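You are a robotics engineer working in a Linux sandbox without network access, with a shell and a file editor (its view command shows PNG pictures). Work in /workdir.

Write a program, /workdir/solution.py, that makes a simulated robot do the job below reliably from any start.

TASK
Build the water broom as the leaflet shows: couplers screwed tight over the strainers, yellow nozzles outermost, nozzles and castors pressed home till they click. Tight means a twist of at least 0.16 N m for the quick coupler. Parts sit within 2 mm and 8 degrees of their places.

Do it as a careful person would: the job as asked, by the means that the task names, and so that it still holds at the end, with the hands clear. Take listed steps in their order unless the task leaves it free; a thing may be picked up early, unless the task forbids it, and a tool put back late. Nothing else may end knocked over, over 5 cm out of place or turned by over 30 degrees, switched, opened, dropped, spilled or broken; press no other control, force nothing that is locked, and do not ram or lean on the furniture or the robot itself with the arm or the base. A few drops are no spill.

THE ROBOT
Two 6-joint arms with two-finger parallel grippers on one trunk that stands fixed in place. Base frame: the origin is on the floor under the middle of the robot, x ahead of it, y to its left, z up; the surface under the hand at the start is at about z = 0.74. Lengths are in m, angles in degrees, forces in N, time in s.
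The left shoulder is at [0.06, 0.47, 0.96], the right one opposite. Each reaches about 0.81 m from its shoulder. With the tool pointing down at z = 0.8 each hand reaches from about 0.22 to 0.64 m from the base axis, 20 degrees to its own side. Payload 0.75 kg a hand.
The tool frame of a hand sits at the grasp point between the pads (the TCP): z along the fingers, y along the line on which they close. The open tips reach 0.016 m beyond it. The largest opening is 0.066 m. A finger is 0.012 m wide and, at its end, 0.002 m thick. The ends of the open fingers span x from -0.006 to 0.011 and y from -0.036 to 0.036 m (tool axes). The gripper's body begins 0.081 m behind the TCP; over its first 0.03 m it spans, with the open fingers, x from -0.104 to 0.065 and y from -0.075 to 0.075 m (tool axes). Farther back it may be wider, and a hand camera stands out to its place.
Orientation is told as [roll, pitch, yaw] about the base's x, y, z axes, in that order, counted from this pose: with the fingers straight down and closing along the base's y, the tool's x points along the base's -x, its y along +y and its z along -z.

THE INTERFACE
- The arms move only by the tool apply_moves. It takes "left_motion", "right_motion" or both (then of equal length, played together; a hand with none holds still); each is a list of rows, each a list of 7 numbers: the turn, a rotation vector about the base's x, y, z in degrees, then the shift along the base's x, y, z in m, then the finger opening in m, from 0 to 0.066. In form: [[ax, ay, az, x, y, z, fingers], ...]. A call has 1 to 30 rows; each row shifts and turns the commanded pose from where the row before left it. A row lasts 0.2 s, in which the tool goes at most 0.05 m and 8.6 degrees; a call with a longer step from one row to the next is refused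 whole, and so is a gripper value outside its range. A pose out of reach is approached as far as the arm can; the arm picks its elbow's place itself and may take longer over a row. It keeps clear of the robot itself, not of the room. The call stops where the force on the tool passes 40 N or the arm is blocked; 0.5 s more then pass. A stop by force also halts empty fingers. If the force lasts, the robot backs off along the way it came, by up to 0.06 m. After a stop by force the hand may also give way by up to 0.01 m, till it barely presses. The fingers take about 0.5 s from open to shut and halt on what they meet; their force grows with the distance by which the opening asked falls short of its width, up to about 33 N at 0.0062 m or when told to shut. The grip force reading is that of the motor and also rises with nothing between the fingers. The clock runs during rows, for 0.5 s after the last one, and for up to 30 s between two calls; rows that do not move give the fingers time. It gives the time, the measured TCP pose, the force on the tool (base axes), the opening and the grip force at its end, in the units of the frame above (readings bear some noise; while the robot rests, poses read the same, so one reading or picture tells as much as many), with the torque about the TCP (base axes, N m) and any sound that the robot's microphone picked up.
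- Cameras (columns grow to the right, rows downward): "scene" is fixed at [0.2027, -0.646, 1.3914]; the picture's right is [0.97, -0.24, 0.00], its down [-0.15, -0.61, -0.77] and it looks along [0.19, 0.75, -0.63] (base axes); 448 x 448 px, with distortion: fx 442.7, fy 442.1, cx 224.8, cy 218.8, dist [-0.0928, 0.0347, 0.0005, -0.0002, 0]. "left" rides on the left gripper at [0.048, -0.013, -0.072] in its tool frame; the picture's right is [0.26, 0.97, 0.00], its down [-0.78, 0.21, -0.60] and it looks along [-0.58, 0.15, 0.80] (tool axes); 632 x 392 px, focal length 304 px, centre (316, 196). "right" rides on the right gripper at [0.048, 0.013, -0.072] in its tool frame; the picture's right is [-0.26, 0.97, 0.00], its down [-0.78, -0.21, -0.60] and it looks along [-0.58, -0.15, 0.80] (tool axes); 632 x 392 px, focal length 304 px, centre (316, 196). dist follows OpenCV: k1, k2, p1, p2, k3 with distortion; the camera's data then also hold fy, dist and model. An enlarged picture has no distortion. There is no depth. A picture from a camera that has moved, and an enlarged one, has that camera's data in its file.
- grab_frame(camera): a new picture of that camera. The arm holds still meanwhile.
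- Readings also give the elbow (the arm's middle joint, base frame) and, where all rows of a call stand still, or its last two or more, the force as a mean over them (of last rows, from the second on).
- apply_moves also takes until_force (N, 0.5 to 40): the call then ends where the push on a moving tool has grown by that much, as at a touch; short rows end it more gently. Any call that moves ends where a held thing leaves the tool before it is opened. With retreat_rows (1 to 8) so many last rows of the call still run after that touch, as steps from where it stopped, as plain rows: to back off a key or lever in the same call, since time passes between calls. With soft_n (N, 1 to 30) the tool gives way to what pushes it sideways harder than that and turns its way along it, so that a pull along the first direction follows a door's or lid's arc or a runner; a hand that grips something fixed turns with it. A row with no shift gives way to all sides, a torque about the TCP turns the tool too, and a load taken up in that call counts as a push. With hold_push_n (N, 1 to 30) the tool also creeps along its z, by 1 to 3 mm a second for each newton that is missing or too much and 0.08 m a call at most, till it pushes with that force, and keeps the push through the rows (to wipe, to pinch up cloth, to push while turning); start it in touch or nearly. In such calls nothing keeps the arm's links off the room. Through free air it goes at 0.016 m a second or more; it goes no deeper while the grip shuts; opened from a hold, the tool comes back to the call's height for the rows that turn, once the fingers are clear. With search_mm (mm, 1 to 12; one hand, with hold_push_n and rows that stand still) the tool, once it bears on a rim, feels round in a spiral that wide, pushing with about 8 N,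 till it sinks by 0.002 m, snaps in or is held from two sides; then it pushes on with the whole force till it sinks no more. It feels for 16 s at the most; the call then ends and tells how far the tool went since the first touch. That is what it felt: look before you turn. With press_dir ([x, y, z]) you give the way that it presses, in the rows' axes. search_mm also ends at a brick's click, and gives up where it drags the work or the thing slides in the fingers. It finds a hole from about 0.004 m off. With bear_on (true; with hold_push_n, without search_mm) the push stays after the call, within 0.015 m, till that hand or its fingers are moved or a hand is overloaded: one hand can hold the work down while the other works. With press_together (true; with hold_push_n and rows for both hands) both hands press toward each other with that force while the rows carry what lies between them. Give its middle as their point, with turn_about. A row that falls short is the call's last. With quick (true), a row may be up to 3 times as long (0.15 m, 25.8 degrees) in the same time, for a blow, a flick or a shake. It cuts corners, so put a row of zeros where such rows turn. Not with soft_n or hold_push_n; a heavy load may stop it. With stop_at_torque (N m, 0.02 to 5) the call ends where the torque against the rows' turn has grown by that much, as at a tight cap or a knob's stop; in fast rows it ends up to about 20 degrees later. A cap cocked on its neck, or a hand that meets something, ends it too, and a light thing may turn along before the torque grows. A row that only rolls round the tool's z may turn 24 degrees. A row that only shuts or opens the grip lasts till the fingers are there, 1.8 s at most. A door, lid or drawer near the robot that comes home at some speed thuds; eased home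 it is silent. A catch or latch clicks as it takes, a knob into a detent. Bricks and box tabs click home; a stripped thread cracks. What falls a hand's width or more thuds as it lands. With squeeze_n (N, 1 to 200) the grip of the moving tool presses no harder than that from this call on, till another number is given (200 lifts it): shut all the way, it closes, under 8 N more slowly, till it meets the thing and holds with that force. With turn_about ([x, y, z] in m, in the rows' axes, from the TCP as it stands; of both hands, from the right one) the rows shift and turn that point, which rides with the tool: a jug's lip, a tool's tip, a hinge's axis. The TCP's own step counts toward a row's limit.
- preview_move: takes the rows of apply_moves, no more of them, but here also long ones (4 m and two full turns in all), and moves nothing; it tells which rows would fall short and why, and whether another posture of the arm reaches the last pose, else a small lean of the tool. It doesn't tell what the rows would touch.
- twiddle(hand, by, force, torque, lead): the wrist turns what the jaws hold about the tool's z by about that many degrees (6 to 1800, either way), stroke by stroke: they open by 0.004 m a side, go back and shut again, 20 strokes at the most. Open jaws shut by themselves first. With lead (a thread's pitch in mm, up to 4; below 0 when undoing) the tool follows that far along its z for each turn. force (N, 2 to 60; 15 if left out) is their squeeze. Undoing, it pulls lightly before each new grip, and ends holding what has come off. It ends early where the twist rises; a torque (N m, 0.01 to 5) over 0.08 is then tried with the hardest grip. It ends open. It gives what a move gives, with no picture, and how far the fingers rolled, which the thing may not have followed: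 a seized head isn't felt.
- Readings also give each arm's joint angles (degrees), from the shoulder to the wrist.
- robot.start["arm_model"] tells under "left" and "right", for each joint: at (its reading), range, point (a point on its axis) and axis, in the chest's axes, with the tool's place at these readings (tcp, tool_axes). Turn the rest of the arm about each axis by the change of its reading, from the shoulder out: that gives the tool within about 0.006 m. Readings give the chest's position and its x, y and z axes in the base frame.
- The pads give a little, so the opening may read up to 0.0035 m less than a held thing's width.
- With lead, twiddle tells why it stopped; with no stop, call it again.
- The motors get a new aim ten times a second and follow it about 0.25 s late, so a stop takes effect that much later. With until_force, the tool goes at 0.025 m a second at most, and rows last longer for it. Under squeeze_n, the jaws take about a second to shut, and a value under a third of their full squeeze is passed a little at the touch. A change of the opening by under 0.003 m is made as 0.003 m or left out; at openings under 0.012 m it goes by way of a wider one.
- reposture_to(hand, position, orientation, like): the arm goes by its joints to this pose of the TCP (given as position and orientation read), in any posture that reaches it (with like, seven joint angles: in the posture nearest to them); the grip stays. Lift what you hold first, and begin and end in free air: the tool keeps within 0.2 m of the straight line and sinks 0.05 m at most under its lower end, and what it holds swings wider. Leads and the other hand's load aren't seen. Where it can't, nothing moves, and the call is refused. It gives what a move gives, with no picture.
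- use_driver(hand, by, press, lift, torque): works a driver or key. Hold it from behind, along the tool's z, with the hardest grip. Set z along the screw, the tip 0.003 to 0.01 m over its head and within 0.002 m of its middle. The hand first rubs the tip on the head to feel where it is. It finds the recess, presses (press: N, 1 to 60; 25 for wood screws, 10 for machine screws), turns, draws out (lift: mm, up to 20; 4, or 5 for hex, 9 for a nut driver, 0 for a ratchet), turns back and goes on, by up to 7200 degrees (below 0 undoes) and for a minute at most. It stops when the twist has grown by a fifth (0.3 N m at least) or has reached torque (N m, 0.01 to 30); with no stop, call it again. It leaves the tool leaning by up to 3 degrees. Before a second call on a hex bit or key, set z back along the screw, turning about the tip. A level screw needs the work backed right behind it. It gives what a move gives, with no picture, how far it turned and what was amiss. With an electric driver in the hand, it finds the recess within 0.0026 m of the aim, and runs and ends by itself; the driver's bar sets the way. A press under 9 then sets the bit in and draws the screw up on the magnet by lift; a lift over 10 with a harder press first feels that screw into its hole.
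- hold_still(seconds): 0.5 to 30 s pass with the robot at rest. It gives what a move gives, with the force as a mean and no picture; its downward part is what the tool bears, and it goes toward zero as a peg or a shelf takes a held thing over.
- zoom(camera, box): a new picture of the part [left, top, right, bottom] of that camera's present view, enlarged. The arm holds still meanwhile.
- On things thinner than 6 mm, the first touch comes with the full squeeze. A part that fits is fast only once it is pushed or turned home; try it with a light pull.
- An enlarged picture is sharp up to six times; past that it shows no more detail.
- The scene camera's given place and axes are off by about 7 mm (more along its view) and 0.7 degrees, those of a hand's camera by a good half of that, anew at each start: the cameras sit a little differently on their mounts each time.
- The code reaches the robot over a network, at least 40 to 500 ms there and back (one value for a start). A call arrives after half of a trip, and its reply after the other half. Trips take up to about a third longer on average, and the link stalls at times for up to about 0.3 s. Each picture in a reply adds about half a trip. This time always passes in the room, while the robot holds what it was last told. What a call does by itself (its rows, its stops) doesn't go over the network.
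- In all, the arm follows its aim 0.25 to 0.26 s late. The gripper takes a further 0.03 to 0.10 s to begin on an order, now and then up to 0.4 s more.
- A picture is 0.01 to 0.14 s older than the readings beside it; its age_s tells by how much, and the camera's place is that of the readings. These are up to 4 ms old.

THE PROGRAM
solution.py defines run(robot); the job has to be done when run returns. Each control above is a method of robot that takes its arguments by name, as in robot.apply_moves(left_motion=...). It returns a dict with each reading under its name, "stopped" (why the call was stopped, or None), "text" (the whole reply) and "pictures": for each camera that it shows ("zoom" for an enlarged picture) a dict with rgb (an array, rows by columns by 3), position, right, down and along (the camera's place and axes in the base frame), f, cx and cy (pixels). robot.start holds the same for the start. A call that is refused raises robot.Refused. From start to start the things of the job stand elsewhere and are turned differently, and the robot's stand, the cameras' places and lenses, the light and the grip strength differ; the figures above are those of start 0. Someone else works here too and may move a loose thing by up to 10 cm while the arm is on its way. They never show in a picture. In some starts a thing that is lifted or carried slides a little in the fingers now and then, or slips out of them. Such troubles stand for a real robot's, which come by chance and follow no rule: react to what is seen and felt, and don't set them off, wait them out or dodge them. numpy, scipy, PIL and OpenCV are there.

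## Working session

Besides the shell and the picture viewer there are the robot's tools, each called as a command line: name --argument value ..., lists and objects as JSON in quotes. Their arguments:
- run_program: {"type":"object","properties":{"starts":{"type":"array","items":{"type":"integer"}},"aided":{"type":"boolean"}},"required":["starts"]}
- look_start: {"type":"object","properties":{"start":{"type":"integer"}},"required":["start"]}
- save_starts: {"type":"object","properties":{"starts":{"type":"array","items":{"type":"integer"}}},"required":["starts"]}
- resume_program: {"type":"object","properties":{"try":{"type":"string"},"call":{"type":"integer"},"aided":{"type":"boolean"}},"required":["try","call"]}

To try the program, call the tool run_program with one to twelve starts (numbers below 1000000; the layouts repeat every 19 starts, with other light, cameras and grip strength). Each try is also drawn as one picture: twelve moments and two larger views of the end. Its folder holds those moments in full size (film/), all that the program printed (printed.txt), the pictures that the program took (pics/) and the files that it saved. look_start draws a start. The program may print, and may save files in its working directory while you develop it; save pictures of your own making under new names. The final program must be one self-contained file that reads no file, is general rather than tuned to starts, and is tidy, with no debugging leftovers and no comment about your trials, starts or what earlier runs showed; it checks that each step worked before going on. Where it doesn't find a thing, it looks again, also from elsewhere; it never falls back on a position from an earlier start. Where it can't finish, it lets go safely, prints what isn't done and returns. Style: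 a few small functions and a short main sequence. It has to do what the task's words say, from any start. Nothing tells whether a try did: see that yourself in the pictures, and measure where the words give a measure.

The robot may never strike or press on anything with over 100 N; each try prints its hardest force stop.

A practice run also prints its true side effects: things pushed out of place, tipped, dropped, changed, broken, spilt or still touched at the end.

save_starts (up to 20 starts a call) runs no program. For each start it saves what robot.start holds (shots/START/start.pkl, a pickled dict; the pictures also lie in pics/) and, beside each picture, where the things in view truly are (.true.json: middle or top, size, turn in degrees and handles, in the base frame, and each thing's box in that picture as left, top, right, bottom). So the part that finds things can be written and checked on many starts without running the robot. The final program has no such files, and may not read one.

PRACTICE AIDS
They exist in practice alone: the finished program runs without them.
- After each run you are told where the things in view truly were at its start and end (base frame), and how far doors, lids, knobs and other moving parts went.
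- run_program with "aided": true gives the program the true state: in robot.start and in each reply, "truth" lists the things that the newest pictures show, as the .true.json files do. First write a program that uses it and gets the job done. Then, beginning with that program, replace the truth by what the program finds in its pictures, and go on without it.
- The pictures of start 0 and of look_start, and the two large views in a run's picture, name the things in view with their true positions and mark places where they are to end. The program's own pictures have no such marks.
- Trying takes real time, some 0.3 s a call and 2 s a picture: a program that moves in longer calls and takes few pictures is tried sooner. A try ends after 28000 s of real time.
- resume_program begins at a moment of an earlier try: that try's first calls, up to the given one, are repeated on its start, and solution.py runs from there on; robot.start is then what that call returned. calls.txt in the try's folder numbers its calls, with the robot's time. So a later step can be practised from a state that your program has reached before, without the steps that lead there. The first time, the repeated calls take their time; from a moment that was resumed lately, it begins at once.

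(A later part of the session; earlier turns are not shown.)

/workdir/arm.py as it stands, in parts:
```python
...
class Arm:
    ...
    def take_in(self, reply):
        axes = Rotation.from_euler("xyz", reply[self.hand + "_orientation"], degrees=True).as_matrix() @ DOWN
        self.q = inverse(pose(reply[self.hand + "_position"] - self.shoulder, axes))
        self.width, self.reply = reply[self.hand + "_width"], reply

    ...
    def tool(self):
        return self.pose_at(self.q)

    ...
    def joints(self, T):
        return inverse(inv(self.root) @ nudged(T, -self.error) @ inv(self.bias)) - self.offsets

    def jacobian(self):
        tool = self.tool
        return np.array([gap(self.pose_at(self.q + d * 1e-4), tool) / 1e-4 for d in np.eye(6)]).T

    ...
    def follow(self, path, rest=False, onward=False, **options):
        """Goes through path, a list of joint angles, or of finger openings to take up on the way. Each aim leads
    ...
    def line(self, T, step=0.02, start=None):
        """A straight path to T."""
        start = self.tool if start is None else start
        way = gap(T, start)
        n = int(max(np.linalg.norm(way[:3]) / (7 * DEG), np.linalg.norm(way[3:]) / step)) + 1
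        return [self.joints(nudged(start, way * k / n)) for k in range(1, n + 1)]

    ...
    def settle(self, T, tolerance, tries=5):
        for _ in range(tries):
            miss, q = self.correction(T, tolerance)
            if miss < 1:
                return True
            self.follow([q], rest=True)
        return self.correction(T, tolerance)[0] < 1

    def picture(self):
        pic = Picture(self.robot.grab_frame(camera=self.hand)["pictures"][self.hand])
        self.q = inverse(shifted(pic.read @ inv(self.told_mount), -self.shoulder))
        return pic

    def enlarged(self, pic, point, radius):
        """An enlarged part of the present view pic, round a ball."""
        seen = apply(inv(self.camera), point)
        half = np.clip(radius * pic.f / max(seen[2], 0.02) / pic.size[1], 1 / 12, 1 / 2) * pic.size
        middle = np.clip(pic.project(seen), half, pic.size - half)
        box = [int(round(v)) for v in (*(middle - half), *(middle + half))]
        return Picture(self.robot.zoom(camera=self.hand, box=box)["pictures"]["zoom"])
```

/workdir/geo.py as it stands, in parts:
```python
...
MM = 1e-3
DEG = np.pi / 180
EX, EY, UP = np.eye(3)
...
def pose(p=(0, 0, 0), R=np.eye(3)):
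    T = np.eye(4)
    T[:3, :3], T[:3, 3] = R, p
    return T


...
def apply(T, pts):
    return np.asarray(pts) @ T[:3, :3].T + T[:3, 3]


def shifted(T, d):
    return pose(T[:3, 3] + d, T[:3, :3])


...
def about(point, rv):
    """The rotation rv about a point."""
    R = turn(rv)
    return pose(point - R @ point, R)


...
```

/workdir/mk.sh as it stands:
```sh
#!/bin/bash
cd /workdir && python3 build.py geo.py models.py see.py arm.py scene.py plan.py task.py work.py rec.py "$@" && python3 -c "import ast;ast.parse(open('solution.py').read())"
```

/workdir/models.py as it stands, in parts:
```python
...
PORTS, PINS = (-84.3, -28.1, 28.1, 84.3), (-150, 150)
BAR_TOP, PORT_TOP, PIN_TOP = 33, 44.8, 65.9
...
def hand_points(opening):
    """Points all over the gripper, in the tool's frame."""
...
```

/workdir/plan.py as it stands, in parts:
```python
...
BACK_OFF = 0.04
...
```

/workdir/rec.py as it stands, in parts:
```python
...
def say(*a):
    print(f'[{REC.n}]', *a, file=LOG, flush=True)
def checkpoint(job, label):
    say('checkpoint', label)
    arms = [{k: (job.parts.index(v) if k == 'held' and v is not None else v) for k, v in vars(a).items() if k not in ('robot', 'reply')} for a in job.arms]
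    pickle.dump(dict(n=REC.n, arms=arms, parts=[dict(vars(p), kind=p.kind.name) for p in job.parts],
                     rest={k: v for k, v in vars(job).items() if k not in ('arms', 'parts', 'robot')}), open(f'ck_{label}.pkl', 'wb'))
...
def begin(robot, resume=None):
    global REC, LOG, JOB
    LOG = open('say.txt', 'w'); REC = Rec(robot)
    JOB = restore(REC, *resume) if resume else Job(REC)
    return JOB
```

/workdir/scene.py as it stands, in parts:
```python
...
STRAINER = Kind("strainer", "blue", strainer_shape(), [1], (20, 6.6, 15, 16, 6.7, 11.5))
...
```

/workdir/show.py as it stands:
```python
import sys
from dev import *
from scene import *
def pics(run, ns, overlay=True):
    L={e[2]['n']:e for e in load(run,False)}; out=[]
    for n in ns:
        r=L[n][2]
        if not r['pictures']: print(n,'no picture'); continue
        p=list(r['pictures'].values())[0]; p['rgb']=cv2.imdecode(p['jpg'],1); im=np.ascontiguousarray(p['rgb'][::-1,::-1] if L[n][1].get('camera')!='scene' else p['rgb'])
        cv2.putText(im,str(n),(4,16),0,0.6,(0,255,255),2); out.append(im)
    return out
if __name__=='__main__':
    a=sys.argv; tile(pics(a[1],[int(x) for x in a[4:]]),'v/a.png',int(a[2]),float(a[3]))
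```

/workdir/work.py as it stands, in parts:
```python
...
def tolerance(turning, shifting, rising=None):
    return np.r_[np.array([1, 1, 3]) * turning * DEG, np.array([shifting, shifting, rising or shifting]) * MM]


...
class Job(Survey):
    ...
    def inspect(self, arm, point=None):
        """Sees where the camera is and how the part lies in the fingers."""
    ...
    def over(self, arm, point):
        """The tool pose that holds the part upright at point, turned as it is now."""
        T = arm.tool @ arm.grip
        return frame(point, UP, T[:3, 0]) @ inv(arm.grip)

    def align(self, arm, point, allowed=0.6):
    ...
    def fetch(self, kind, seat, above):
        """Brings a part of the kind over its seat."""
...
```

```bash
cd /workdir && cut -c1-900 runs/017_start4/say.txt; tail -3 runs/017_start4/calls.txt; grep -n zoom runs/017_start4/calls.txt | tail -8
```

```text
[207]   inhand 0.77 362 [-0.  0.  0.  0.  0.  0.] bench True 0.73 382 1 [ 0.2 -0.6  0.4  0.5  0.1 -0.8]
[207]   refine 0.73 683 [-0.   0.1 -0.1 -0.3 -0.4  0.4] part at [ 0.1 27.5 55.5] axis [0.  0.5]
[209] hover est [ 0.1 27.5 55.5] [0.  0.5] F [ 0.6  0.6 -2.1] M [ 3.  1. -4.] w 24.8 [([0.549, 0.022, 0.815], -140.0, 1, [0.797, 0.833])]
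[209] [{'name': 'jet strainer', 'centre': [0.555, 0.077, 0.796], 'size': [0.013, 0.013, 0.02], 'yaw': -60.0, 'tilt': 0, 'foot_top_z': [0.786, 0.806]}, {'name': 'jet strainer', 'centre': [0.55, 0.023, 0.785], 'size': [0.013, 0.013, 0.02], 'yaw': -89.0, 'tilt': 0, 'foot_top_z': [0.775, 0.795]}, {'name': 'jet strainer', 'centre': [0.555, -0.086, 0.796], 'size': [0.013, 0.013, 0.02], 'yaw': 161.0, 'tilt': 0, 'foot_top_z': [0.786, 0.806]}, {'name': 'yellow nozzle', 'centre': [0.565, -0.226, 0.75], 'size': [0.021, 0.021, 0.026], 'yaw': -162.0, 'tilt': 90, 'foot_top_z': [0.74, 0.761]}]
[212] z52 est [-2.1 26.8 50.3] [ 0.3 -0. ] F [-0.9  0.3 -2. ] M [ 8.  0. -5.] w 24.8 [([0.547, 0.021, 0.81], -140.0, 1, [0.792, 0.828])]
[215] z48 est [ 0.5 29.7 51.6] [ 0.  -0.2] F [-1.7 -2.2 -0.8] M [ 6. -4. -1.] w 24.8 [([0.55, 0.024, 0.811], -140.0, 1, [0.793, 0.829])]
[218] z45 est [ 0.9 28.7 46.3] [-0.5  0.1] F [ 1.1  0.1 -0.7] M [-4. -1.  4.] w 24.8 [([0.55, 0.023, 0.806], -139.0, 0, [0.788, 0.824])]
[221] z42 est [ 0.7 27.6 44.6] [-0.2 -0.1] F [-1.  -1.   0.2] M [ 4. -1. -1.] w 24.8 [([0.55, 0.022, 0.804], -139.0, 0, [0.786, 0.822])]
[221] ease [(-90, -27, 5), (-80, -27, 5), (-70, -27, 5), (-60, -27, 5), (-50, -27, 5), (-40, -8, 5), (-30, 6, 5), (-20, 10, 5), (-10, 12, 5), (0, 14, 5), (10, 13, 5), (20, 12, 5), (30, 9, 5), (40, 5, 5), (50, -12, 5), (60, -27, 4), (70, -27, -7), (80, -27, -17), (90, -27, -32)]
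[224] a-15 est [ 0.7 27.8 44.5] [-0.4  0.2] F [2.3 0.4 8.5] M [ 15. -12.  -2.] w 24.8 [([0.55, 0.022, 0.804], -155.0, 0, [0.786, 0.822])]
[227] a-30 est [-3.  27.  38.8] [0.7 0.7] F [ 1.4  3.3 15.4] M [ 13. -16.   1.] w 24.8 [([0.548, 0.021, 0.804], -161.0, 5, [0.785, 0.823])]
[227] checkpoint d
225 288.8 s apply_moves
226 288.9 s grab_frame
227 289.1 s zoom
207:207 276.2 s zoom
209:209 276.6 s zoom
212:212 278.5 s zoom
215:215 280.4 s zoom
218:218 282.7 s zoom
221:221 284.9 s zoom
224:224 287.0 s zoom
227:227 289.1 s zoom
```

```bash
cd /workdir && python3 show.py 017_start4 3 0.7 209 215 218 221 224 227
```

```text
(no output)
```

View /workdir/v/a.png

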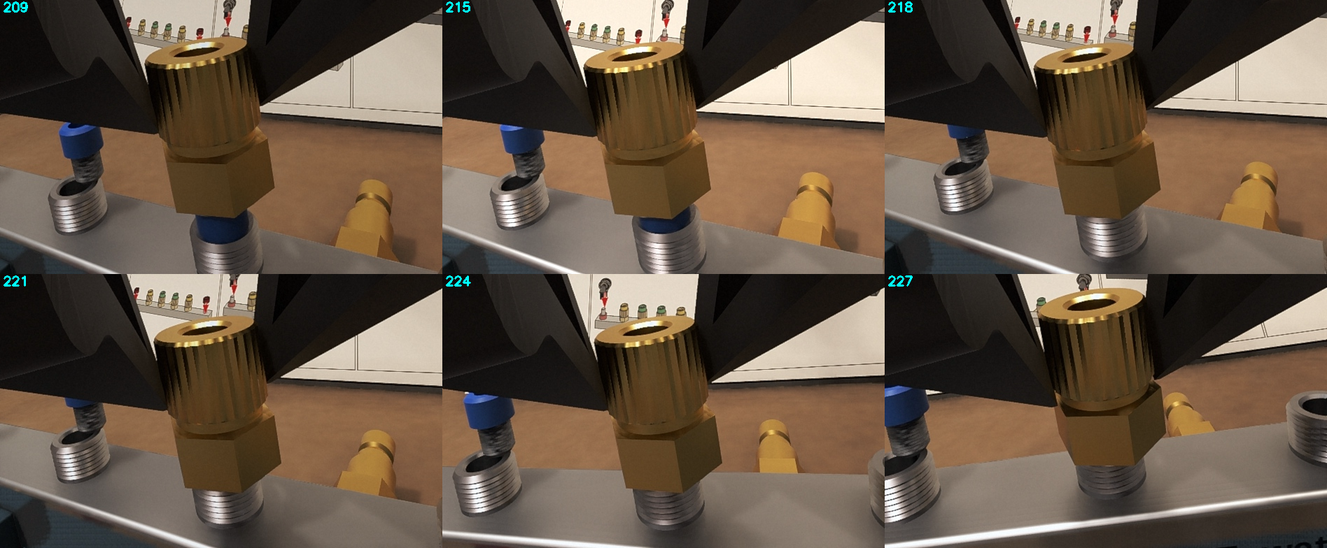

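```bash
cd /workdir && cat > e6.py <<'EOF'
STIFF = np.array([35, 80, 100, 8, 30, 6.0])
def push_offset(arm, point, force):
    J = arm.jacobian()
    return J.T @ np.r_[np.cross(point - arm.tool[:3, 3], force), force] / STIFF
def truth(robot, arm, label, pic=True):
    p = arm.picture()
    if pic: arm.enlarged(p, np.array([0, PORTS[2], 50]) * MM, 0.035)
    T = arm.tool @ arm.grip
    cs = [t for t in robot.truth if t['name'] == 'quick coupler' and t['centre'][2] > 0.78]
    say(label, 'est', T[:3, 3] * 1e3, T[:2, 2] / DEG, 'F', np.array(arm.reply['right_force']), 'M', np.array(arm.reply['right_torque']) * 100, 'w', round(arm.width * 1e3, 1), [(t['centre'], t['yaw'], t['tilt'], t['foot_top_z']) for t in cs])
def run(robot):
    job = begin(robot, ('013_start4', 'c')); robot = job.robot
    arm = job.arms[1]
    for p in job.parts:
        if p.seat is not None and p.seat != PORTS[2]: p.seat = None
    seat = np.array([0, PORTS[2], 35]) * MM
    job.align(arm, seat + UP * 0.022)
    for z in (50, 43):
        arm.follow(arm.line(job.over(arm, seat * [1, 1, 0] + UP * z * MM), 0.002), rest=True)
        truth(robot, arm, f'z{z}', False)
    T0 = job.over(arm, seat * [1, 1, 0] + UP * 0.0445)
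    def cone(a0, a1): return [arm.joints(about(seat, UP * a * DEG) @ T0) for a in np.linspace(a0, a1, int(abs(a1 - a0) / 8) + 2)[1:]]
    arm.follow(cone(0, -30), onward=True)
    truth(robot, arm, 'first')
    for k in range(8):
        arm.follow([0.044, 0.044], onward=True)
        arm.follow(cone(-30, 35))
        truth(robot, arm, 'back', False)
        arm.follow([0.0] + cone(35, -30), onward=True)
        truth(robot, arm, 'turned', k % 2)
    checkpoint(job, 'd')
EOF
./mk.sh e6.py
```

```text
(no output)
```

resume_program --try "013_start4" --call 205 --aided true

```text
start 4: the program ran to its end; ended at 337 s after 53 calls; force stops 0; side effects: wb coupler is still touched; picture: runs/018_start4/film.png
truly, at the start (base frame, m): jet strainer middle [0.301, -0.059, 0.75], turned 33.0 degrees; jet strainer middle [0.501, 0.019, 0.75], turned -61.0 degrees; jet strainer middle [0.475, 0.235, 0.75], turned 33.0 degrees; jet strainer middle [0.492, -0.268, 0.75], turned -134.0 degrees; height spacer middle [0.497, 0.097, 0.747], turned 172.0 degrees; height spacer middle [0.337, -0.187, 0.747], turned -93.0 degrees; quick coupler middle [0.339, -0.237, 0.753], turned -176.0 degrees; quick coupler middle [0.351, 0.213, 0.753], turned -10.0 degrees; quick coupler middle [0.3, -0.15, 0.753], turned -68.0 degrees; quick coupler middle [0.486, 0.148, 0.753], turned 171.0 degrees; yellow nozzle middle [0.351, 0.114, 0.75], turned 21.0 degrees; green nozzle middle [0.345, 0.067, 0.75], turned -62.0 degrees; green nozzle middle [0.349, 0.016, 0.75], turned 127.0 degrees; yellow nozzle middle [0.565, -0.226, 0.75], turned -162.0 degrees; swivel castor middle [0.436, -0.003, 0.752], turned -57.0 degrees; swivel castor middle [0.391, -0.137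, 0.769], turned 68.0 degrees
truly, at the end (base frame, m): jet strainer middle [0.403, 0.017, 0.746], turned -31.0 degrees; jet strainer middle [0.684, 0.044, 0.75], turned -156.0 degrees; jet strainer middle [0.491, -0.09, 0.75], turned -30.0 degrees; height spacer middle [0.497, 0.097, 0.747], turned 172.0 degrees; height spacer middle [0.337, -0.187, 0.747], turned -93.0 degrees; quick coupler middle [0.339, -0.237, 0.753], turned -176.0 degrees; quick coupler middle [0.351, 0.213, 0.753], turned -10.0 degrees; quick coupler middle [0.552, 0.024, 0.795], turned 29.0 degrees; quick coupler middle [0.486, 0.148, 0.753], turned 171.0 degrees; green nozzle middle [0.345, 0.067, 0.75], turned -62.0 degrees; green nozzle middle [0.349, 0.016, 0.75], turned 127.0 degrees; yellow nozzle middle [0.565, -0.226, 0.75], turned -162.0 degrees; swivel castor middle [0.436, -0.003, 0.752], turned -57.0 degrees; swivel castor middle [0.391, -0.137, 0.769], turned 68.0 degrees; spray bar middle [0.573, -0.004, 0.777], turned -90.0 degrees; broom leaflet middle [0.799, 0.018, 0.873], turned -91.0 degrees
```

```bash
cd /workdir && cut -c1-300 runs/018_start4/say.txt
```

```text
[207]   inhand 0.78 361 [-0.1  0.   0.   0.   0.  -0. ] bench True 0.71 386 1 [ 0.2 -0.6  0.4  0.6  0.4 -0.9]
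[207]   refine 0.72 682 [-0.   0.1 -0.1 -0.3 -0.4  0.4] part at [ 0.1 27.5 55.6] axis [0.1 0.5]
[209] z50 est [-0.1 26.9 51.7] [-0.2  0.1] F [-0.3 -0.7 -0.8] M [-6.  1.  2.] w 24.8 [([0.549, 0.021, 0.811], -140.0, 0, [0.793, 0.829])]
[211] z43 est [-0.1 29.6 44.6] [ 0.2 -0.3] F [-0.7 -0.9  0.8] M [-4. -3. -4.] w 24.8 [([0.549, 0.023, 0.804], -140.0, 1, [0.786, 0.822])]
[214] first est [-1.  30.7 45.5] [-0.7  0.5] F [-4.  -5.7  1. ] M [3. 4. 1.] w 24.8 [([0.548, 0.025, 0.805], -169.0, 1, [0.787, 0.823])]
[217] back est [-0.  27.5 44.1] [ 2.2 -0.6] F [-5.  -3.   0.9] M [ 0.  2. -1.] w 43.9 [([0.55, 0.023, 0.797], -169.0, 0, [0.779, 0.815])]
[219] turned est [-0.4 29.2 45.2] [ 0.1 -0.6] F [-4.  -4.8  1.3] M [27.  2.  4.] w 24.8 [([0.55, 0.023, 0.796], 124.0, 0, [0.778, 0.814])]
[222] back est [ 1.1 26.6 43.5] [ 2.1 -0.4] F [-5.  -3.2  2.1] M [-2. -1. -2.] w 43.6 [([0.55, 0.023, 0.796], 124.0, 0, [0.778, 0.814])]
[225] turned est [ 0.2 29.6 44.5] [ 0.1 -0.5] F [-4.1 -6.4  1.9] M [23. 15.  7.] w 24.4 [([0.55, 0.024, 0.796], 58.0, 0, [0.778, 0.814])]
[228] back est [ 0.4 27.1 42.6] [ 2.1 -0.1] F [-4.5 -3.8  1.9] M [-2.  2. -1.] w 44.2 [([0.55, 0.024, 0.796], 58.0, 0, [0.778, 0.814])]
[230] turned est [-1.5 29.5 43.2] [ 0.5 -0.5] F [-4.  -4.5  1.2] M [40. 17. 10.] w 24.4 [([0.55, 0.024, 0.796], -6.0, 0, [0.778, 0.814])]
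[233] back est [ 1.4 26.3 42.1] [ 2.  -0.3] F [-4.8 -3.4  1.8] M [ 1.  4. -2.] w 44.2 [([0.55, 0.024, 0.796], -6.0, 0, [0.778, 0.814])]
[236] turned est [-0.8 29.2 42.7] [0.4 0.1] F [-5.1 -5.7  0.6] M [27. 14.  8.] w 24.4 [([0.55, 0.024, 0.796], -67.0, 0, [0.778, 0.814])]
[239] back est [ 0.8 25.4 41.4] [2.4 0.2] F [-5.  -3.3  0.7] M [-2.  4. -1.] w 44.6 [([0.55, 0.024, 0.796], -67.0, 0, [0.778, 0.814])]
[241] turned est [-2.4 29.4 42.6] [ 0.6 -0.5] F [-3.2 -4.3  0.5] M [26. 12.  6.] w 24.8 [([0.55, 0.024, 0.795], -132.0, 0, [0.777, 0.813])]
[244] back est [ 1.9 25.6 43.3] [ 1.8 -0.5] F [-6.  -3.7  1.7] M [-1. -2.  0.] w 43.6 [([0.55, 0.023, 0.795], -132.0, 0, [0.777, 0.813])]
[247] turned est [-0.8 29.2 43.8] [0.2 0.1] F [-6.3 -6.2  2.2] M [21.  7.  4.] w 24.8 [([0.551, 0.024, 0.795], 163.0, 1, [0.777, 0.814])]
[250] back est [ 3.6 24.9 42.2] [ 2.  -0.7] F [-5.6 -4.   1.1] M [-2.  2. -4.] w 43.9 [([0.55, 0.023, 0.795], 163.0, 0, [0.777, 0.813])]
[252] turned est [-0.6 29.  43. ] [-0.1 -0.1] F [-5.6 -5.9  1.4] M [20.  5.  8.] w 24.8 [([0.551, 0.024, 0.795], 96.0, 1, [0.777, 0.814])]
[255] back est [ 3.5 24.  43.5] [ 2.1 -0.4] F [-5.7 -4.   2.1] M [-3.  3. -3.] w 43.6 [([0.55, 0.024, 0.795], 97.0, 0, [0.777, 0.813])]
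[258] turned est [-0.4 29.2 43.1] [ 0.3 -0.6] F [-5.8 -6.1  2.3] M [31.  5.  2.] w 24.1 [([0.552, 0.024, 0.795], 29.0, 3, [0.776, 0.814])]
[258] checkpoint d
```

```bash
cd /workdir && python3 - <<'EOF'
s=open('e6.py').read()
s=s[:s.index('def run')]+'''def run(robot):
    job = begin(robot, ('018_start4', 'd')); robot = job.robot
    arm = job.arms[1]
    seat = np.array([0, PORTS[2], 35]) * MM
    T0 = about(seat, UP * 30 * DEG) @ job.over(arm, seat * [1, 1, 0] + UP * 0.036)
    def cone(a0, a1): return [arm.joints(about(seat, UP * a * DEG) @ T0) for a in np.linspace(a0, a1, int(abs(a1 - a0) / 8) + 2)[1:]]
    for k in range(12):
        arm.follow([0.044, 0.044], onward=True)
        arm.follow(cone(-30, 35), rest=True)
        arm.settle(about(seat, UP * 35 * DEG) @ T0, tolerance(2, 1.2), 2)
        truth(robot, arm, 'back', False)
        arm.follow([0.0] + cone(35, -30), onward=True)
        truth(robot, arm, 'turned', k % 2)
    checkpoint(job, 'd')
    arm.follow([0.044, 0.044], onward=True)
    arm.follow(arm.line(arm.tool @ pose(-UP * BACK_OFF), 0.01), rest=True)
    truth(robot, arm, 'end')
'''
open('e6.py','w').write(s)
EOF
./mk.sh e6.py
```

```text
(no output)
```

resume_program --try "018_start4" --call 258 --aided true

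```text
start 4: the program ran to its end; ended at 462 s after 91 calls; force stops 0; side effects: none; picture: runs/019_start4/film.png
truly, at the start (base frame, m): jet strainer middle [0.301, -0.059, 0.75], turned 33.0 degrees; jet strainer middle [0.501, 0.019, 0.75], turned -61.0 degrees; jet strainer middle [0.475, 0.235, 0.75], turned 33.0 degrees; jet strainer middle [0.492, -0.268, 0.75], turned -134.0 degrees; height spacer middle [0.497, 0.097, 0.747], turned 172.0 degrees; height spacer middle [0.337, -0.187, 0.747], turned -93.0 degrees; quick coupler middle [0.339, -0.237, 0.753], turned -176.0 degrees; quick coupler middle [0.351, 0.213, 0.753], turned -10.0 degrees; quick coupler middle [0.3, -0.15, 0.753], turned -68.0 degrees; quick coupler middle [0.486, 0.148, 0.753], turned 171.0 degrees; yellow nozzle middle [0.351, 0.114, 0.75], turned 21.0 degrees; green nozzle middle [0.345, 0.067, 0.75], turned -62.0 degrees; green nozzle middle [0.349, 0.016, 0.75], turned 127.0 degrees; yellow nozzle middle [0.565, -0.226, 0.75], turned -162.0 degrees; swivel castor middle [0.436, -0.003, 0.752], turned -57.0 degrees; swivel castor middle [0.391, -0.137, 0.769], turned 68.0 degrees
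truly, at the end (base frame, m): jet strainer middle [0.403, 0.017, 0.746], turned -31.0 degrees; jet strainer middle [0.684, 0.044, 0.75], turned -156.0 degrees; jet strainer middle [0.491, -0.09, 0.75], turned -30.0 degrees; height spacer middle [0.497, 0.097, 0.747], turned 172.0 degrees; height spacer middle [0.337, -0.187, 0.747], turned -93.0 degrees; quick coupler middle [0.339, -0.237, 0.753], turned -176.0 degrees; quick coupler middle [0.351, 0.213, 0.753], turned -10.0 degrees; quick coupler middle [0.55, 0.023, 0.792], turned -169.0 degrees; quick coupler middle [0.486, 0.148, 0.753], turned 171.0 degrees; yellow nozzle middle [0.351, 0.114, 0.75], turned 21.0 degrees; green nozzle middle [0.345, 0.067, 0.75], turned -62.0 degrees; green nozzle middle [0.349, 0.016, 0.75], turned 127.0 degrees; yellow nozzle middle [0.565, -0.226, 0.75], turned -162.0 degrees; swivel castor middle [0.436, -0.003, 0.752], turned -57.0 degrees; swivel castor middle [0.391, -0.137, 0.769], turned 68.0 degrees; spray bar middle [0.572, -0.005, 0.777], turned -90.0 degrees
```

```bash
cd /workdir && cut -c1-300 runs/019_start4/say.txt
```

```text
[263] back est [-0.1 28.3 34.8] [0.5 0.6] F [-3.4 -1.7  0. ] M [ 3. -6. -1.] w 44.2 [([0.55, 0.023, 0.795], 29.0, 0, [0.777, 0.813])]
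[265] turned est [ 0.1 28.3 36.2] [-0.4  1.6] F [-3.9 -5.   0.3] M [42. 14.  6.] w 24.8 [([0.549, 0.023, 0.795], -37.0, 1, [0.776, 0.813])]
[270] back est [ 2.6 28.6 35. ] [-0.1  0.3] F [-0.1 -0.1  0.1] M [-1.  2.  4.] w 43.6 [([0.55, 0.023, 0.794], -37.0, 0, [0.776, 0.812])]
[273] turned est [ 1.3 28.8 35.5] [-0.4  1.5] F [-3.3 -5.7  2.3] M [45. 17.  2.] w 25.1 [([0.55, 0.023, 0.794], -103.0, 1, [0.776, 0.812])]
[278] back est [ 0.7 29.1 35. ] [ 0.2 -1.1] F [-2.4 -2.7  0. ] M [ 0. -2.  2.] w 43.9 [([0.551, 0.023, 0.794], -103.0, 0, [0.776, 0.812])]
[280] turned est [ 0.1 28.1 35.6] [-0.2  1.7] F [-3.4 -5.4 -0.8] M [41. 14.  4.] w 25.1 [([0.55, 0.023, 0.794], -170.0, 0, [0.776, 0.812])]
[284] back est [ 0.  28.1 34.4] [ 0.3 -0.1] F [-3.5 -3.5 -0.6] M [ 0. -7. -1.] w 44.2 [([0.55, 0.023, 0.794], -170.0, 0, [0.776, 0.812])]
[287] turned est [ 1.5 28.5 36.3] [-0.7  1.1] F [-2.4 -4.9  1.8] M [50. 11.  2.] w 24.8 [([0.55, 0.023, 0.793], 120.0, 0, [0.775, 0.811])]
[291] back est [ 0.8 27.9 34.7] [0.2 0.6] F [-3.  -2.4  0.9] M [ 1.  1. -1.] w 43.6 [([0.55, 0.022, 0.793], 120.0, 0, [0.775, 0.811])]
[293] turned est [-0.5 28.2 35.8] [-0.3  1.7] F [-3.5 -5.2  0.8] M [44. 15.  6.] w 24.8 [([0.549, 0.023, 0.794], 55.0, 2, [0.775, 0.812])]
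[298] back est [-0.6 28.3 36.1] [0.5 0.2] F [-4.6 -3.8  0.5] M [ 5. -1. -6.] w 43.6 [([0.55, 0.023, 0.793], 55.0, 0, [0.775, 0.811])]
[301] turned est [ 1.3 28.6 37. ] [-0.3  1.5] F [-4.3 -5.4  3.3] M [38. 15.  7.] w 25.1 [([0.55, 0.023, 0.793], -11.0, 0, [0.775, 0.811])]
[306] back est [-2.2 29.5 36.9] [ 0.9 -0.3] F [-1.1 -0.6  0.5] M [-4.  5.  0.] w 43.9 [([0.55, 0.023, 0.793], -11.0, 0, [0.775, 0.811])]
[308] turned est [-0.  28.2 37.1] [-0.3  0.8] F [-3.  -5.3  2.4] M [38. 11.  1.] w 25.1 [([0.55, 0.022, 0.793], -79.0, 0, [0.775, 0.811])]
[313] back est [ 1.3 30.1 38.7] [ 0.2 -0.7] F [-1.3 -1.   1.7] M [ 3.  1. -1.] w 43.9 [([0.55, 0.022, 0.793], -79.0, 0, [0.775, 0.811])]
[316] turned est [ 2.6 28.8 39.3] [-0.7  1.2] F [-1.3 -4.2  1.9] M [46.  7. 13.] w 24.8 [([0.55, 0.023, 0.792], -148.0, 0, [0.774, 0.81])]
[320] back est [-0.3 28.9 36.1] [0.8 0.3] F [-3.3 -2.7  1.2] M [ 2. -4. -3.] w 43.6 [([0.55, 0.023, 0.792], -148.0, 0, [0.774, 0.81])]
[322] turned est [ 0.8 28.4 37.5] [-0.5  1.8] F [-3.1 -5.   1.5] M [34. 17. 21.] w 25.4 [([0.549, 0.023, 0.793], -169.0, 2, [0.774, 0.811])]
[327] back est [-0.3 27.6 35.6] [0.3 0. ] F [-1.5 -1.4  0.3] M [-3. -1.  9.] w 44.2 [([0.55, 0.023, 0.792], -169.0, 0, [0.774, 0.81])]
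[330] turned est [ 0.3 28.9 37.2] [-0.7  1.6] F [-3.4 -4.7  2.4] M [27. 12. 28.] w 25.4 [([0.549, 0.023, 0.793], -169.0, 2, [0.774, 0.811])]
[335] back est [ 1.2 28.5 33.8] [ 0.1 -0.2] F [ 2.5  2.  -0.1] M [-1.  3.  0.] w 44.2 [([0.55, 0.023, 0.792], -169.0, 0, [0.774, 0.81])]
[337] turned est [-0.7 28.5 35. ] [-0.4  1.7] F [-3.7 -5.5  1.8] M [23. 16. 26.] w 25.1 [([0.548, 0.023, 0.793], -169.0, 3, [0.774, 0.812])]
[342] back est [ 0.3 28.8 36.5] [ 0.6 -0.1] F [1.5 1.6 0.8] M [0. 3. 5.] w 44.2 [([0.55, 0.023, 0.792], -169.0, 0, [0.774, 0.81])]
[345] turned est [ 1.2 28.7 37.2] [-0.6  1.7] F [-2.9 -6.3  2.4] M [31. 17. 26.] w 25.4 [([0.549, 0.023, 0.792], -169.0, 1, [0.774, 0.811])]
[345] checkpoint d
[349] end est [-29.2  20.9  55.8] [-0.2  2.6] F [ 0.3 -0.7 -0.7] M [ 7. -2.  1.] w 44.2 [([0.55, 0.023, 0.792], -169.0, 0, [0.774, 0.81])]
```

```bash
cd /workdir && python3 - <<'EOF'
s=open('e6.py').read()
s=s[:s.index('def run')]+'''def run(robot):
    job = begin(robot, ('019_start4', 'd')); robot = job.robot
    arm = job.arms[1]
    seat = np.array([0, PORTS[2], 35]) * MM
    T0 = about(seat, UP * 30 * DEG) @ job.over(arm, seat * [1, 1, 0] + UP * 0.0165)
    def cone(a0, a1, step=8): return [arm.joints(about(seat, UP * a * DEG) @ T0) for a in np.linspace(a0, a1, int(abs(a1 - a0) / step) + 2)[1:]]
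    say('lowest', apply(T0, hand_points(0.03))[:, 2].min() * 1e3)
    for k in range(2):
        arm.follow([0.044, 0.044], onward=True)
        arm.follow(cone(-30, 35), rest=True)
        arm.settle(about(seat, UP * 35 * DEG) @ T0, tolerance(2, 1.2), 2)
        truth(robot, arm, 'back', True)
        arm.follow([0.0], onward=True)
        if k == 0:
            arm.follow(cone(35, -30, 4), onward=True, stop_at_torque=0.25)
            say(arm.reply['text'])
            truth(robot, arm, 'turned', True)
            continue
        for a in range(35, -30, -8):
            arm.follow(cone(a, a - 8), onward=True)
            truth(robot, arm, f'turned {a - 8} ff {arm.reply["right_finger_force"]}', False)
    arm.follow([0.044, 0.044], onward=True)
    arm.follow(arm.line(arm.tool @ pose(-UP * BACK_OFF), 0.01), rest=True)
    truth(robot, arm, 'end')
'''
open('e6.py','w').write(s)
EOF
./mk.sh e6.py
```

```text
(no output)
```

resume_program --try "019_start4" --call 345 --aided true

```text
start 4: the program ran to its end; ended at 493 s after 39 calls; force stops 0; side effects: none; picture: runs/020_start4/film.png
truly, at the start (base frame, m): jet strainer middle [0.301, -0.059, 0.75], turned 33.0 degrees; jet strainer middle [0.501, 0.019, 0.75], turned -61.0 degrees; jet strainer middle [0.475, 0.235, 0.75], turned 33.0 degrees; jet strainer middle [0.492, -0.268, 0.75], turned -134.0 degrees; height spacer middle [0.497, 0.097, 0.747], turned 172.0 degrees; height spacer middle [0.337, -0.187, 0.747], turned -93.0 degrees; quick coupler middle [0.339, -0.237, 0.753], turned -176.0 degrees; quick coupler middle [0.351, 0.213, 0.753], turned -10.0 degrees; quick coupler middle [0.3, -0.15, 0.753], turned -68.0 degrees; quick coupler middle [0.486, 0.148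, 0.753], turned 171.0 degrees; yellow nozzle middle [0.351, 0.114, 0.75], turned 21.0 degrees; green nozzle middle [0.345, 0.067, 0.75], turned -62.0 degrees; green nozzle middle [0.349, 0.016, 0.75], turned 127.0 degrees; yellow nozzle middle [0.565, -0.226, 0.75], turned -162.0 degrees; swivel castor middle [0.436, -0.003, 0.752], turned -57.0 degrees; swivel castor middle [0.391, -0.137, 0.769], turned 68.0 degrees
truly, at the end (base frame, m): jet strainer middle [0.403, 0.017, 0.746], turned -31.0 degrees; jet strainer middle [0.684, 0.044, 0.75], turned -156.0 degrees; jet strainer middle [0.491, -0.09, 0.75], turned -30.0 degrees; height spacer middle [0.497, 0.097, 0.747], turned 172.0 degrees; height spacer middle [0.337, -0.187, 0.747], turned -93.0 degrees; quick coupler middle [0.339, -0.237, 0.753], turned -176.0 degrees; quick coupler middle [0.351, 0.213, 0.753], turned -10.0 degrees; quick coupler middle [0.551, 0.024, 0.792], turned -169.0 degrees; quick coupler middle [0.486, 0.148, 0.753], turned 171.0 degrees; yellow nozzle middle [0.351, 0.114, 0.75], turned 21.0 degrees; green nozzle middle [0.345, 0.067, 0.75], turned -62.0 degrees; green nozzle middle [0.349, 0.016, 0.75], turned 127.0 degrees; yellow nozzle middle [0.565, -0.226, 0.75], turned -162.0 degrees; swivel castor middle [0.436, -0.003, 0.752], turned -57.0 degrees; swivel castor middle [0.391, -0.137, 0.769], turned 68.0 degrees; spray bar middle [0.573, -0.004, 0.777], turned -90.0 degrees
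```

```bash
cd /workdir && cut -c1-300 runs/020_start4/say.txt
```

```text
[345] lowest 33.43070297640696
[351] back est [ 0.3 27.8 16. ] [0.3 0.2] F [ 1.5  1.  -0.2] M [ 0. -6. -2.] w 44.2 [([0.55, 0.023, 0.792], -169.0, 0, [0.774, 0.81])]
[353]    STOPPED stopped in row 12 (right hand): the torque grew by the amount asked; the commanded pose is now the measured one
[353]    TEXT stopped in row 12 (right hand): the torque grew by the amount asked; the commanded pose is now the measured one
[353] time: 469.6
left_position: [0.3001, 0.4666, 1.0671]
left_orientation: [0.1, -3.2, 2.7]
left_force: [0.6, -0.4, 0.4]
left_torque: [0.01, 0.01, -0.03]
left_width: 0.0221
left_finger_force: 0.1
left_joint angles: [1.1, -24.6, 0.0, 112.9, -0.3, 88.5, 3.8]
left_elbow: [-0.0107, 0.4711, 1.258]
right_position: [0.5492, 0.0141, 0.7935]
right_orientation: [0.9, -44.0, 35.7]
right_force: [-0.2, 0.6, 4.0]
right_torque: [-0.13, 0.06, 0.11]
right_width: 0.0238
right_finger_force: 27.9
right_joint angles: [46.6, 56.9, 0.0, 60.2, -19.3, 20.3, 26.0]
right_elbow: [0.2549, -0.2639, 1.074]
right joints allow a turn about the tool's z of: [150.0, -200.0]
chest position: [-0.0002, -0.0001, 0.9601]
chest axes: [[1.0, 0.0, 0.0002], [0.0, 1.0, 0.0001], [-0.0002, -0.0001, 1.0]]
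stopped in row 12 (right hand): the torque grew by the amount asked; the commanded pose is now the measured one
[355] turned est [ 0.7 29.  15.9] [0.1 0.9] F [-0.2  0.6  4. ] M [-13.   6.  11.] w 23.8 [([0.55, 0.023, 0.792], -169.0, 0, [0.774, 0.81])]
[361] back est [-0.1 27.8 15.7] [-0.1 -0.8] F [-4.7 -2.7  0.6] M [ 3. -1. -2.] w 43.9 [([0.55, 0.023, 0.792], -169.0, 0, [0.774, 0.81])]
[364] turned 27 ff 27.7 est [ 0.8 29.  16. ] [-0.4  0.3] F [ 6.3  3.6 -0.9] M [ 5.  7. 28.] w 27.1 [([0.55, 0.024, 0.792], -169.0, 0, [0.774, 0.81])]
[366] turned 19 ff 27.9 est [ 0.1 28.5 16.1] [-0.2  0.4] F [4.6 2.1 0.7] M [ 5. 21. 14.] w 26.7 [([0.55, 0.024, 0.792], -169.0, 1, [0.774, 0.81])]
[368] turned 11 ff 28.2 est [ 0.7 29.2 16. ] [-0.2  0.3] F [ 3.8  1.8 -0.6] M [ 3. 19.  0.] w 25.7 [([0.55, 0.024, 0.792], -169.0, 0, [0.774, 0.81])]
[370] turned 3 ff 28.0 est [ 0.3 29.3 16.1] [0.1 0.5] F [ 3.4  1.9 -0.2] M [ 20.  21. -20.] w 24.1 [([0.55, 0.024, 0.792], -169.0, 0, [0.774, 0.81])]
[372] turned -5 ff 28.0 est [-0.8 28.  16.4] [-0.4  1.6] F [-4.3 -6.2  2.3] M [18. 14. 48.] w 23.8 [([0.55, 0.023, 0.792], -169.0, 0, [0.774, 0.81])]
[374] turned -13 ff 27.7 est [-1.7 27.3 16.5] [-0.7  2.3] F [-6.6 -9.7  4.3] M [10. 11. 54.] w 25.1 [([0.55, 0.024, 0.792], -169.0, 0, [0.774, 0.81])]
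[376] turned -21 ff 27.9 est [-3.3 26.5 16.5] [-0.4  3. ] F [-14.1 -16.1   7.7] M [ 9. 11. 55.] w 26.1 [([0.55, 0.024, 0.792], -169.0, 0, [0.774, 0.81])]
[378] turned -29 ff 27.9 est [-4.9 26.9 16.6] [-0.1  3.1] F [-13.6 -13.8   7.2] M [ 7. 11. 40.] w 26.7 [([0.551, 0.024, 0.792], -169.0, 0, [0.774, 0.81])]
[380] turned -37 ff 28.7 est [-8.  28.1 15.8] [0.3 2.7] F [-15.3 -15.    7. ] M [-1.  1.  4.] w 23.8 [([0.551, 0.024, 0.792], -169.0, 0, [0.774, 0.81])]
[384] end est [-28.7  24.8  39.8] [0.1 2.8] F [-1.4 -1.3 -0.7] M [ 2. -1.  0.] w 43.9 [([0.551, 0.024, 0.792], -169.0, 0, [0.774, 0.81])]
```

```bash
cd /workdir && grep checkpoint runs/013_start4/say.txt runs/013_start1/say.txt; cat > e7.py <<'EOF'
def truth(robot, arm, label, y, name='jet strainer', pic=True):
    p = arm.picture()
    if pic: arm.enlarged(p, np.array([0, y, 50]) * MM, 0.025)
    T = arm.tool @ arm.grip
    cs = [t for t in robot.truth or [] if t['name'] == name and t['centre'][2] > 0.775]
    say(label, 'est', T[:3, 3] * 1e3, T[:2, 2] / DEG, 'F', np.array(arm.reply[arm.hand + '_force']), 'w', round(arm.width * 1e3, 1), [(t['centre'], t['yaw'], t['tilt'], t['foot_top_z']) for t in cs])
def run(robot):
    job = begin(robot, ('013_start4', 'survey')); robot = job.robot
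    y = PORTS[2]
    seat = np.array([0, y, PORT_TOP - 11]) * MM
    arm = job.fetch(STRAINER, seat, 0.019)
    job.align(arm, seat + UP * 0.014)
    checkpoint(job, 'h')
    for off in ((2.5, 0), (-2.5, 0), (0, 2.5)):
        job.align(arm, seat + UP * 0.014 + np.r_[off, 0] * MM)
        truth(robot, arm, 'hover', y)
        arm.take_in(robot.apply_moves(**{arm.hand + '_motion': [[0, 0, 0, 0, 0, 0, 0]] * 10}, hold_push_n=2, search_mm=4, press_dir=[0, 0, -1]))
        truth(robot, arm, 'searched', y)
        job.inspect(arm, seat + UP * 0.005)
        arm.lag = 0 * arm.lag
        arm.follow(arm.line(shifted(arm.tool, UP * 0.02), 0.004), rest=True)
EOF
./mk.sh e7.py
```

```text
runs/013_start4/say.txt:[39] checkpoint survey
runs/013_start4/say.txt:[75] checkpoint s-84
runs/013_start4/say.txt:[109] checkpoint s-28
runs/013_start4/say.txt:[143] checkpoint s28
runs/013_start4/say.txt:[177] checkpoint s84
runs/013_start4/say.txt:[205] checkpoint c
runs/013_start1/say.txt:[39] checkpoint survey
runs/013_start1/say.txt:[78] checkpoint s-84
runs/013_start1/say.txt:[118] checkpoint s-28
runs/013_start1/say.txt:[163] checkpoint s28
```

resume_program --try "013_start4" --call 39 --aided true

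```text
start 4: the program ran to its end; ended at 138 s after 72 calls; force stops 0; side effects: wb strainer is still touched; picture: runs/021_start4/film.png
truly, at the start (base frame, m): jet strainer middle [0.301, -0.059, 0.75], turned 33.0 degrees; jet strainer middle [0.501, 0.019, 0.75], turned -61.0 degrees; jet strainer middle [0.475, 0.235, 0.75], turned 33.0 degrees; jet strainer middle [0.492, -0.268, 0.75], turned -134.0 degrees; height spacer middle [0.497, 0.097, 0.747], turned 172.0 degrees; height spacer middle [0.337, -0.187, 0.747], turned -93.0 degrees; quick coupler middle [0.339, -0.237, 0.753], turned -176.0 degrees; quick coupler middle [0.351, 0.213, 0.753], turned -10.0 degrees; quick coupler middle [0.3, -0.15, 0.753], turned -68.0 degrees; quick coupler middle [0.486, 0.148, 0.753], turned 171.0 degrees; yellow nozzle middle [0.351, 0.114, 0.75], turned 21.0 degrees; green nozzle middle [0.345, 0.067, 0.75], turned -62.0 degrees; green nozzle middle [0.349, 0.016, 0.75], turned 127.0 degrees; yellow nozzle middle [0.565, -0.226, 0.75], turned -162.0 degrees; swivel castor middle [0.436, -0.003, 0.752], turned -57.0 degrees; swivel castor middle [0.391, -0.137, 0.769], turned 68.0 degrees
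truly, at the end (base frame, m): jet strainer middle [0.549, 0.024, 0.799], turned 111.0 degrees; jet strainer middle [0.501, 0.019, 0.75], turned -61.0 degrees; jet strainer middle [0.475, 0.235, 0.75], turned 33.0 degrees; jet strainer middle [0.492, -0.268, 0.75], turned -134.0 degrees; height spacer middle [0.497, 0.097, 0.747], turned 172.0 degrees; height spacer middle [0.337, -0.187, 0.747], turned -93.0 degrees; quick coupler middle [0.339, -0.237, 0.753], turned -176.0 degrees; quick coupler middle [0.351, 0.213, 0.753], turned -10.0 degrees; quick coupler middle [0.3, -0.15, 0.753], turned -68.0 degrees; quick coupler middle [0.486, 0.148, 0.753], turned 171.0 degrees; yellow nozzle middle [0.351, 0.114, 0.75], turned 21.0 degrees; green nozzle middle [0.345, 0.067, 0.75], turned -62.0 degrees; green nozzle middle [0.349, 0.016, 0.75], turned 127.0 degrees; yellow nozzle middle [0.565, -0.226, 0.75], turned -162.0 degrees; swivel castor middle [0.436, -0.003, 0.752], turned -57.0 degrees; swivel castor middle [0.391, -0.137, 0.769], turned 68.0 degrees
```

```bash
cd /workdir && cut -c1-330 runs/021_start4/say.txt
```

```text
[39] move strainer [-248.3  -53.9   12.1] left tilt 57.0 direct True merit 1.9979016994597893
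[43]   relocate True 0.85 446 1 [ 0.2  0.3 -0.  -1.2 -0.4  0.9] score 1.07 215 [-1.7  0.9 -0.  -1.7  0.8 -0.7]
[44]   approach miss [-0.6 -0.1  0.3  3.  -0.4  1.8]
[45]   settled miss [-0.1  0.1 -0.3  0.9  0.4  0.2]
[46]   width 12.200000000000001 want 13.4
[49]   inhand 0.73 157 [ 0.4  0.5 -0.6  0.2 -0.5 -0.7] bench True 0.78 409 1 [-0.2  0.1 -0.1 -0.4  0.2  0.2]
[52]   inhand 0.88 146 [-0.1  0.5  0.1  0.2  0.2  0.9] bench True 0.71 341 1 [ 0.1 -0.2  0.2  0.6 -0.7 -1.5]
[52]   refine 0.68 503 [ 0.1 -0.1  0.2  0.2 -0.  -0.1] part at [ 2.9 25.9 51.7] axis [-0.7 -1.8]
[54]   aligned [-0.3 -1.  -1.6 -0.5  0.6  0.4]
[56]   inhand 0.79 148 [ 0.   0.4 -0.   0.5 -0.2 -0.9] bench True 0.73 350 1 [-0.  -0.  -0.2 -0.3 -0.3  0.1]
[56]   refine 0.7 496 [-0.  -0.  -0.1  0.1  0.1 -0.1] part at [-1.1 27.6 47.9] axis [ 1.3 -0.4]
[57]   aligned [-0.3 -1.4 -0.2  0.6 -0.3  0.6]
[59]   inhand 0.78 148 [ 0.  -0.3 -0.  -0.2  0.1  0.4] bench True 0.73 342 1 [ 0.   0.   0.1 -0.1 -0.2  0.3]
[59]   refine 0.69 489 [-0.1  0.1 -0.2  0.1  0.3 -0.2] part at [-0.8 28.8 47.2] axis [ 1.3 -0.2]
[59] checkpoint h
[61]   inhand 0.77 148 [-0.  -0.   0.1 -0.1  0.1  0.2] bench True 0.72 343 1 [ 0.1 -0.   0.2 -0.1 -0.1 -0.1]
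[61]   refine 0.7 483 [-0.  -0.1 -0.   0.1  0.1 -0. ] part at [-0.5 29.1 47. ] axis [ 1.2 -0.4]
[62]   aligned [ 0.3  0.5  0.1 -0.3  0.6 -0.6]
[64]   inhand 0.82 149 [-0.   0.1  0.   0.1  0.  -0.1] bench True 0.72 307 1 [-0.   0.1 -0.  -0.   0.   0. ]
[64]   refine 0.68 469 [ 0.1 -0.1  0.3  0.4 -0.  -0.2] part at [ 3.3 27.7 48.7] axis [-0.3  0. ]
[65]   aligned [-0.1 -0.1  0.1  0.2 -0.2  1. ]
[67]   inhand 0.81 149 [-0.1  0.   0.1  0.   0.  -0. ] bench True 0.71 323 1 [-0.1  0.1 -0.3 -0.5  0.2  0.3]
[67]   refine 0.7 465 [ 0.  -0.2  0.   0.1 -0.1 -0.1] part at [ 1.9 28.3 47.1] axis [ 0.1 -0.3]
[69] hover est [ 1.9 28.3 47.2] [ 0.1 -0.3] F [-0.8  1.5  0.3] w 11.9 [([0.551, 0.023, 0.798], 110.0, 0, [0.788, 0.808])]
[70]    STOPPED stopped in row 10 (left hand): it sank and bears again, or is held from two sides; the commanded pose is now the measured one
[70]    TEXT the left tool went since the first touch: [-0.0016, 0.0001, -0.0107]
[70]    TEXT stopped in row 10 (left hand): it sank and bears again, or is held from two sides; the commanded pose is now the measured one
[72] searched est [ 0.8 27.9 33.8] [-0.8  0.1] F [-0.7  2.4  2.6] w 11.9 [([0.55, 0.023, 0.785], 110.0, 1, [0.775, 0.795])]
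[74]   inhand 0.76 109 [-0.   0.1  0.  -0.2  0.1  0.3] bench True 0.77 331 1 [-0.  -0.1  0.1 -0.4 -0.2 -0.1]
[74]   refine 0.73 434 [-0.  -0.3 -0.   0.   0.  -0. ] part at [ 1.  27.7 33.8] axis [-1.1  0.1]
[77]   inhand 0.85 149 [ 0.  -0.3 -0.  -0.  -0.   0. ] bench True 0.73 332 1 [ 0.1  0.5 -0.1  0.5 -0.4  0.1]
[77]   refine 0.68 499 [-0.  -0.1 -0.   0.  -0.1  0. ] part at [ 0.8 28.  48.8] axis [-0.9 -0.4]
[78]   aligned [ 0.  -0.9 -0.5  0.3 -0.4  0.2]
[80]   inhand 0.79 148 [-0.  -0.2  0.1 -0.2  0.1  0.5] bench True 0.72 346 1 [ 0.   0.1  0.1  0.1 -0.1 -0.1]
[80]   refine 0.69 492 [ 0.  -0.1  0.   0.  -0.   0. ] part at [-2.3 28.7 47.8] axis [ 0.7 -0.1]
[82] hover est [-2.3 28.6 47.9] [ 0.7 -0.1] F [-0.1  0.4  0.1] w 11.9 [([0.546, 0.024, 0.799], 110.0, 1, [0.789, 0.809])]
[83]    STOPPED stopped in row 10 (left hand): it sank and bears again, or is held from two sides; the commanded pose is now the measured one
[83]    TEXT the left tool went since the first touch: [-0.0001, 0.0015, -0.0106]
[83]    TEXT stopped in row 10 (left hand): it sank and bears again, or is held from two sides; the commanded pose is now the measured one
[85] searched est [-0.2 27.8 34.2] [-1.3  1.5] F [-0.7  0.5  1.5] w 11.9 [([0.549, 0.024, 0.786], 109.0, 5, [0.775, 0.796])]
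[87]   inhand 0.82 108 [ 0.2 -3.4 -0.2 -0.2 -0.2 -0.1] bench True 0.76 333 1 [-0.1 -0.2 -0.3  0.1  0.4 -0. ]
[87]   refine 0.75 418 [ 0.  -0.1  0.1  0.3 -0.  -0. ] part at [ 0.3 27.9 34.4] axis [-4.8  2.7]
[90]   inhand 0.8 148 [-0.  -0.4  0.  -0.1  0.   0.2] bench True 0.77 305 1 [ 0.   0.5  0.1  0.  -0.2 -0.1]
[90]   refine 0.73 467 [ 0.  -0.2  0.1  0.  -0.1 -0.1] part at [ 0.1 28.7 49.3] axis [-4.8  2.2]
[93]   aligned [-0.   1.  -2.6 -0.2 -0.3  0.9]
[95]   inhand 0.74 150 [ 0.   0.7 -0.   0.3 -0.1 -0.5] bench True 0.73 329 1 [-0.1  0.1 -0.2 -0.2  0.2  0.3]
[95]   refine 0.71 464 [-0.  -0.1 -0.   0.   0.  -0. ] part at [ 0.3 31.4 47.7] axis [-0.3 -0.2]
[97]   aligned [0.1 0.5 0.4 0.  0.3 0.1]
[99]   inhand 0.72 149 [-0.1 -0.8  0.1 -0.4  0.1  0.5] bench True 0.72 325 1 [-0.   0.1  0.  -0.3 -0.2 -0. ]
[99]   refine 0.72 473 [-0.  -0.1 -0.   0.1  0.  -0.1] part at [ 1.1 29.9 48.3] axis [-1.3  0. ]
[101]   aligned [ 0.2  1.1 -0.2  0.1  0.3  0.5]
[103]   inhand 0.73 151 [-0.   0.7  0.   0.4 -0.1 -0.6] bench True 0.72 328 1 [0.  0.1 0.1 0.4 0.1 0.2]
[103]   refine 0.71 465 [-0.  -0.1 -0.   0.1  0.  -0.1] part at [ 0.1 30.3 47.9] axis [-0.4 -0.1]
[105] hover est [ 0.1 30.3 48. ] [-0.4 -0.1] F [ 1.6  1.  -0.2] w 11.9 [([0.55, 0.026, 0.799], 112.0, 1, [0.789, 0.809])]
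[106]    STOPPED stopped in row 10 (left hand): it sank and bears again, or is held from two sides; the commanded pose is now the measured one
[106]    TEXT the left tool went since the first touch: [-0.001, 0.0005, -0.0097]
[106]    TEXT stopped in row 10 (left hand): it sank and bears again, or is held from two sides; the commanded pose is now the measured one
[108] searched est [-0.1 28.4 34.3] [-1.6  0.9] F [-1.2  1.1  1.2] w 11.9 [([0.549, 0.024, 0.785], 112.0, 2, [0.775, 0.796])]
[110]   inhand 0.84 107 [ 0.1 -0.1 -0.2  0.  -0.  -0. ] bench True 0.76 325 1 [-0.  -0.2 -0.  -0.4 -0.1 -0.2]
[110]   refine 0.74 409 [ 0.  -0.   0.1 -0.  -0.2  0.1] part at [-0.6 28.2 34.2] axis [-1.8  1.1]
```

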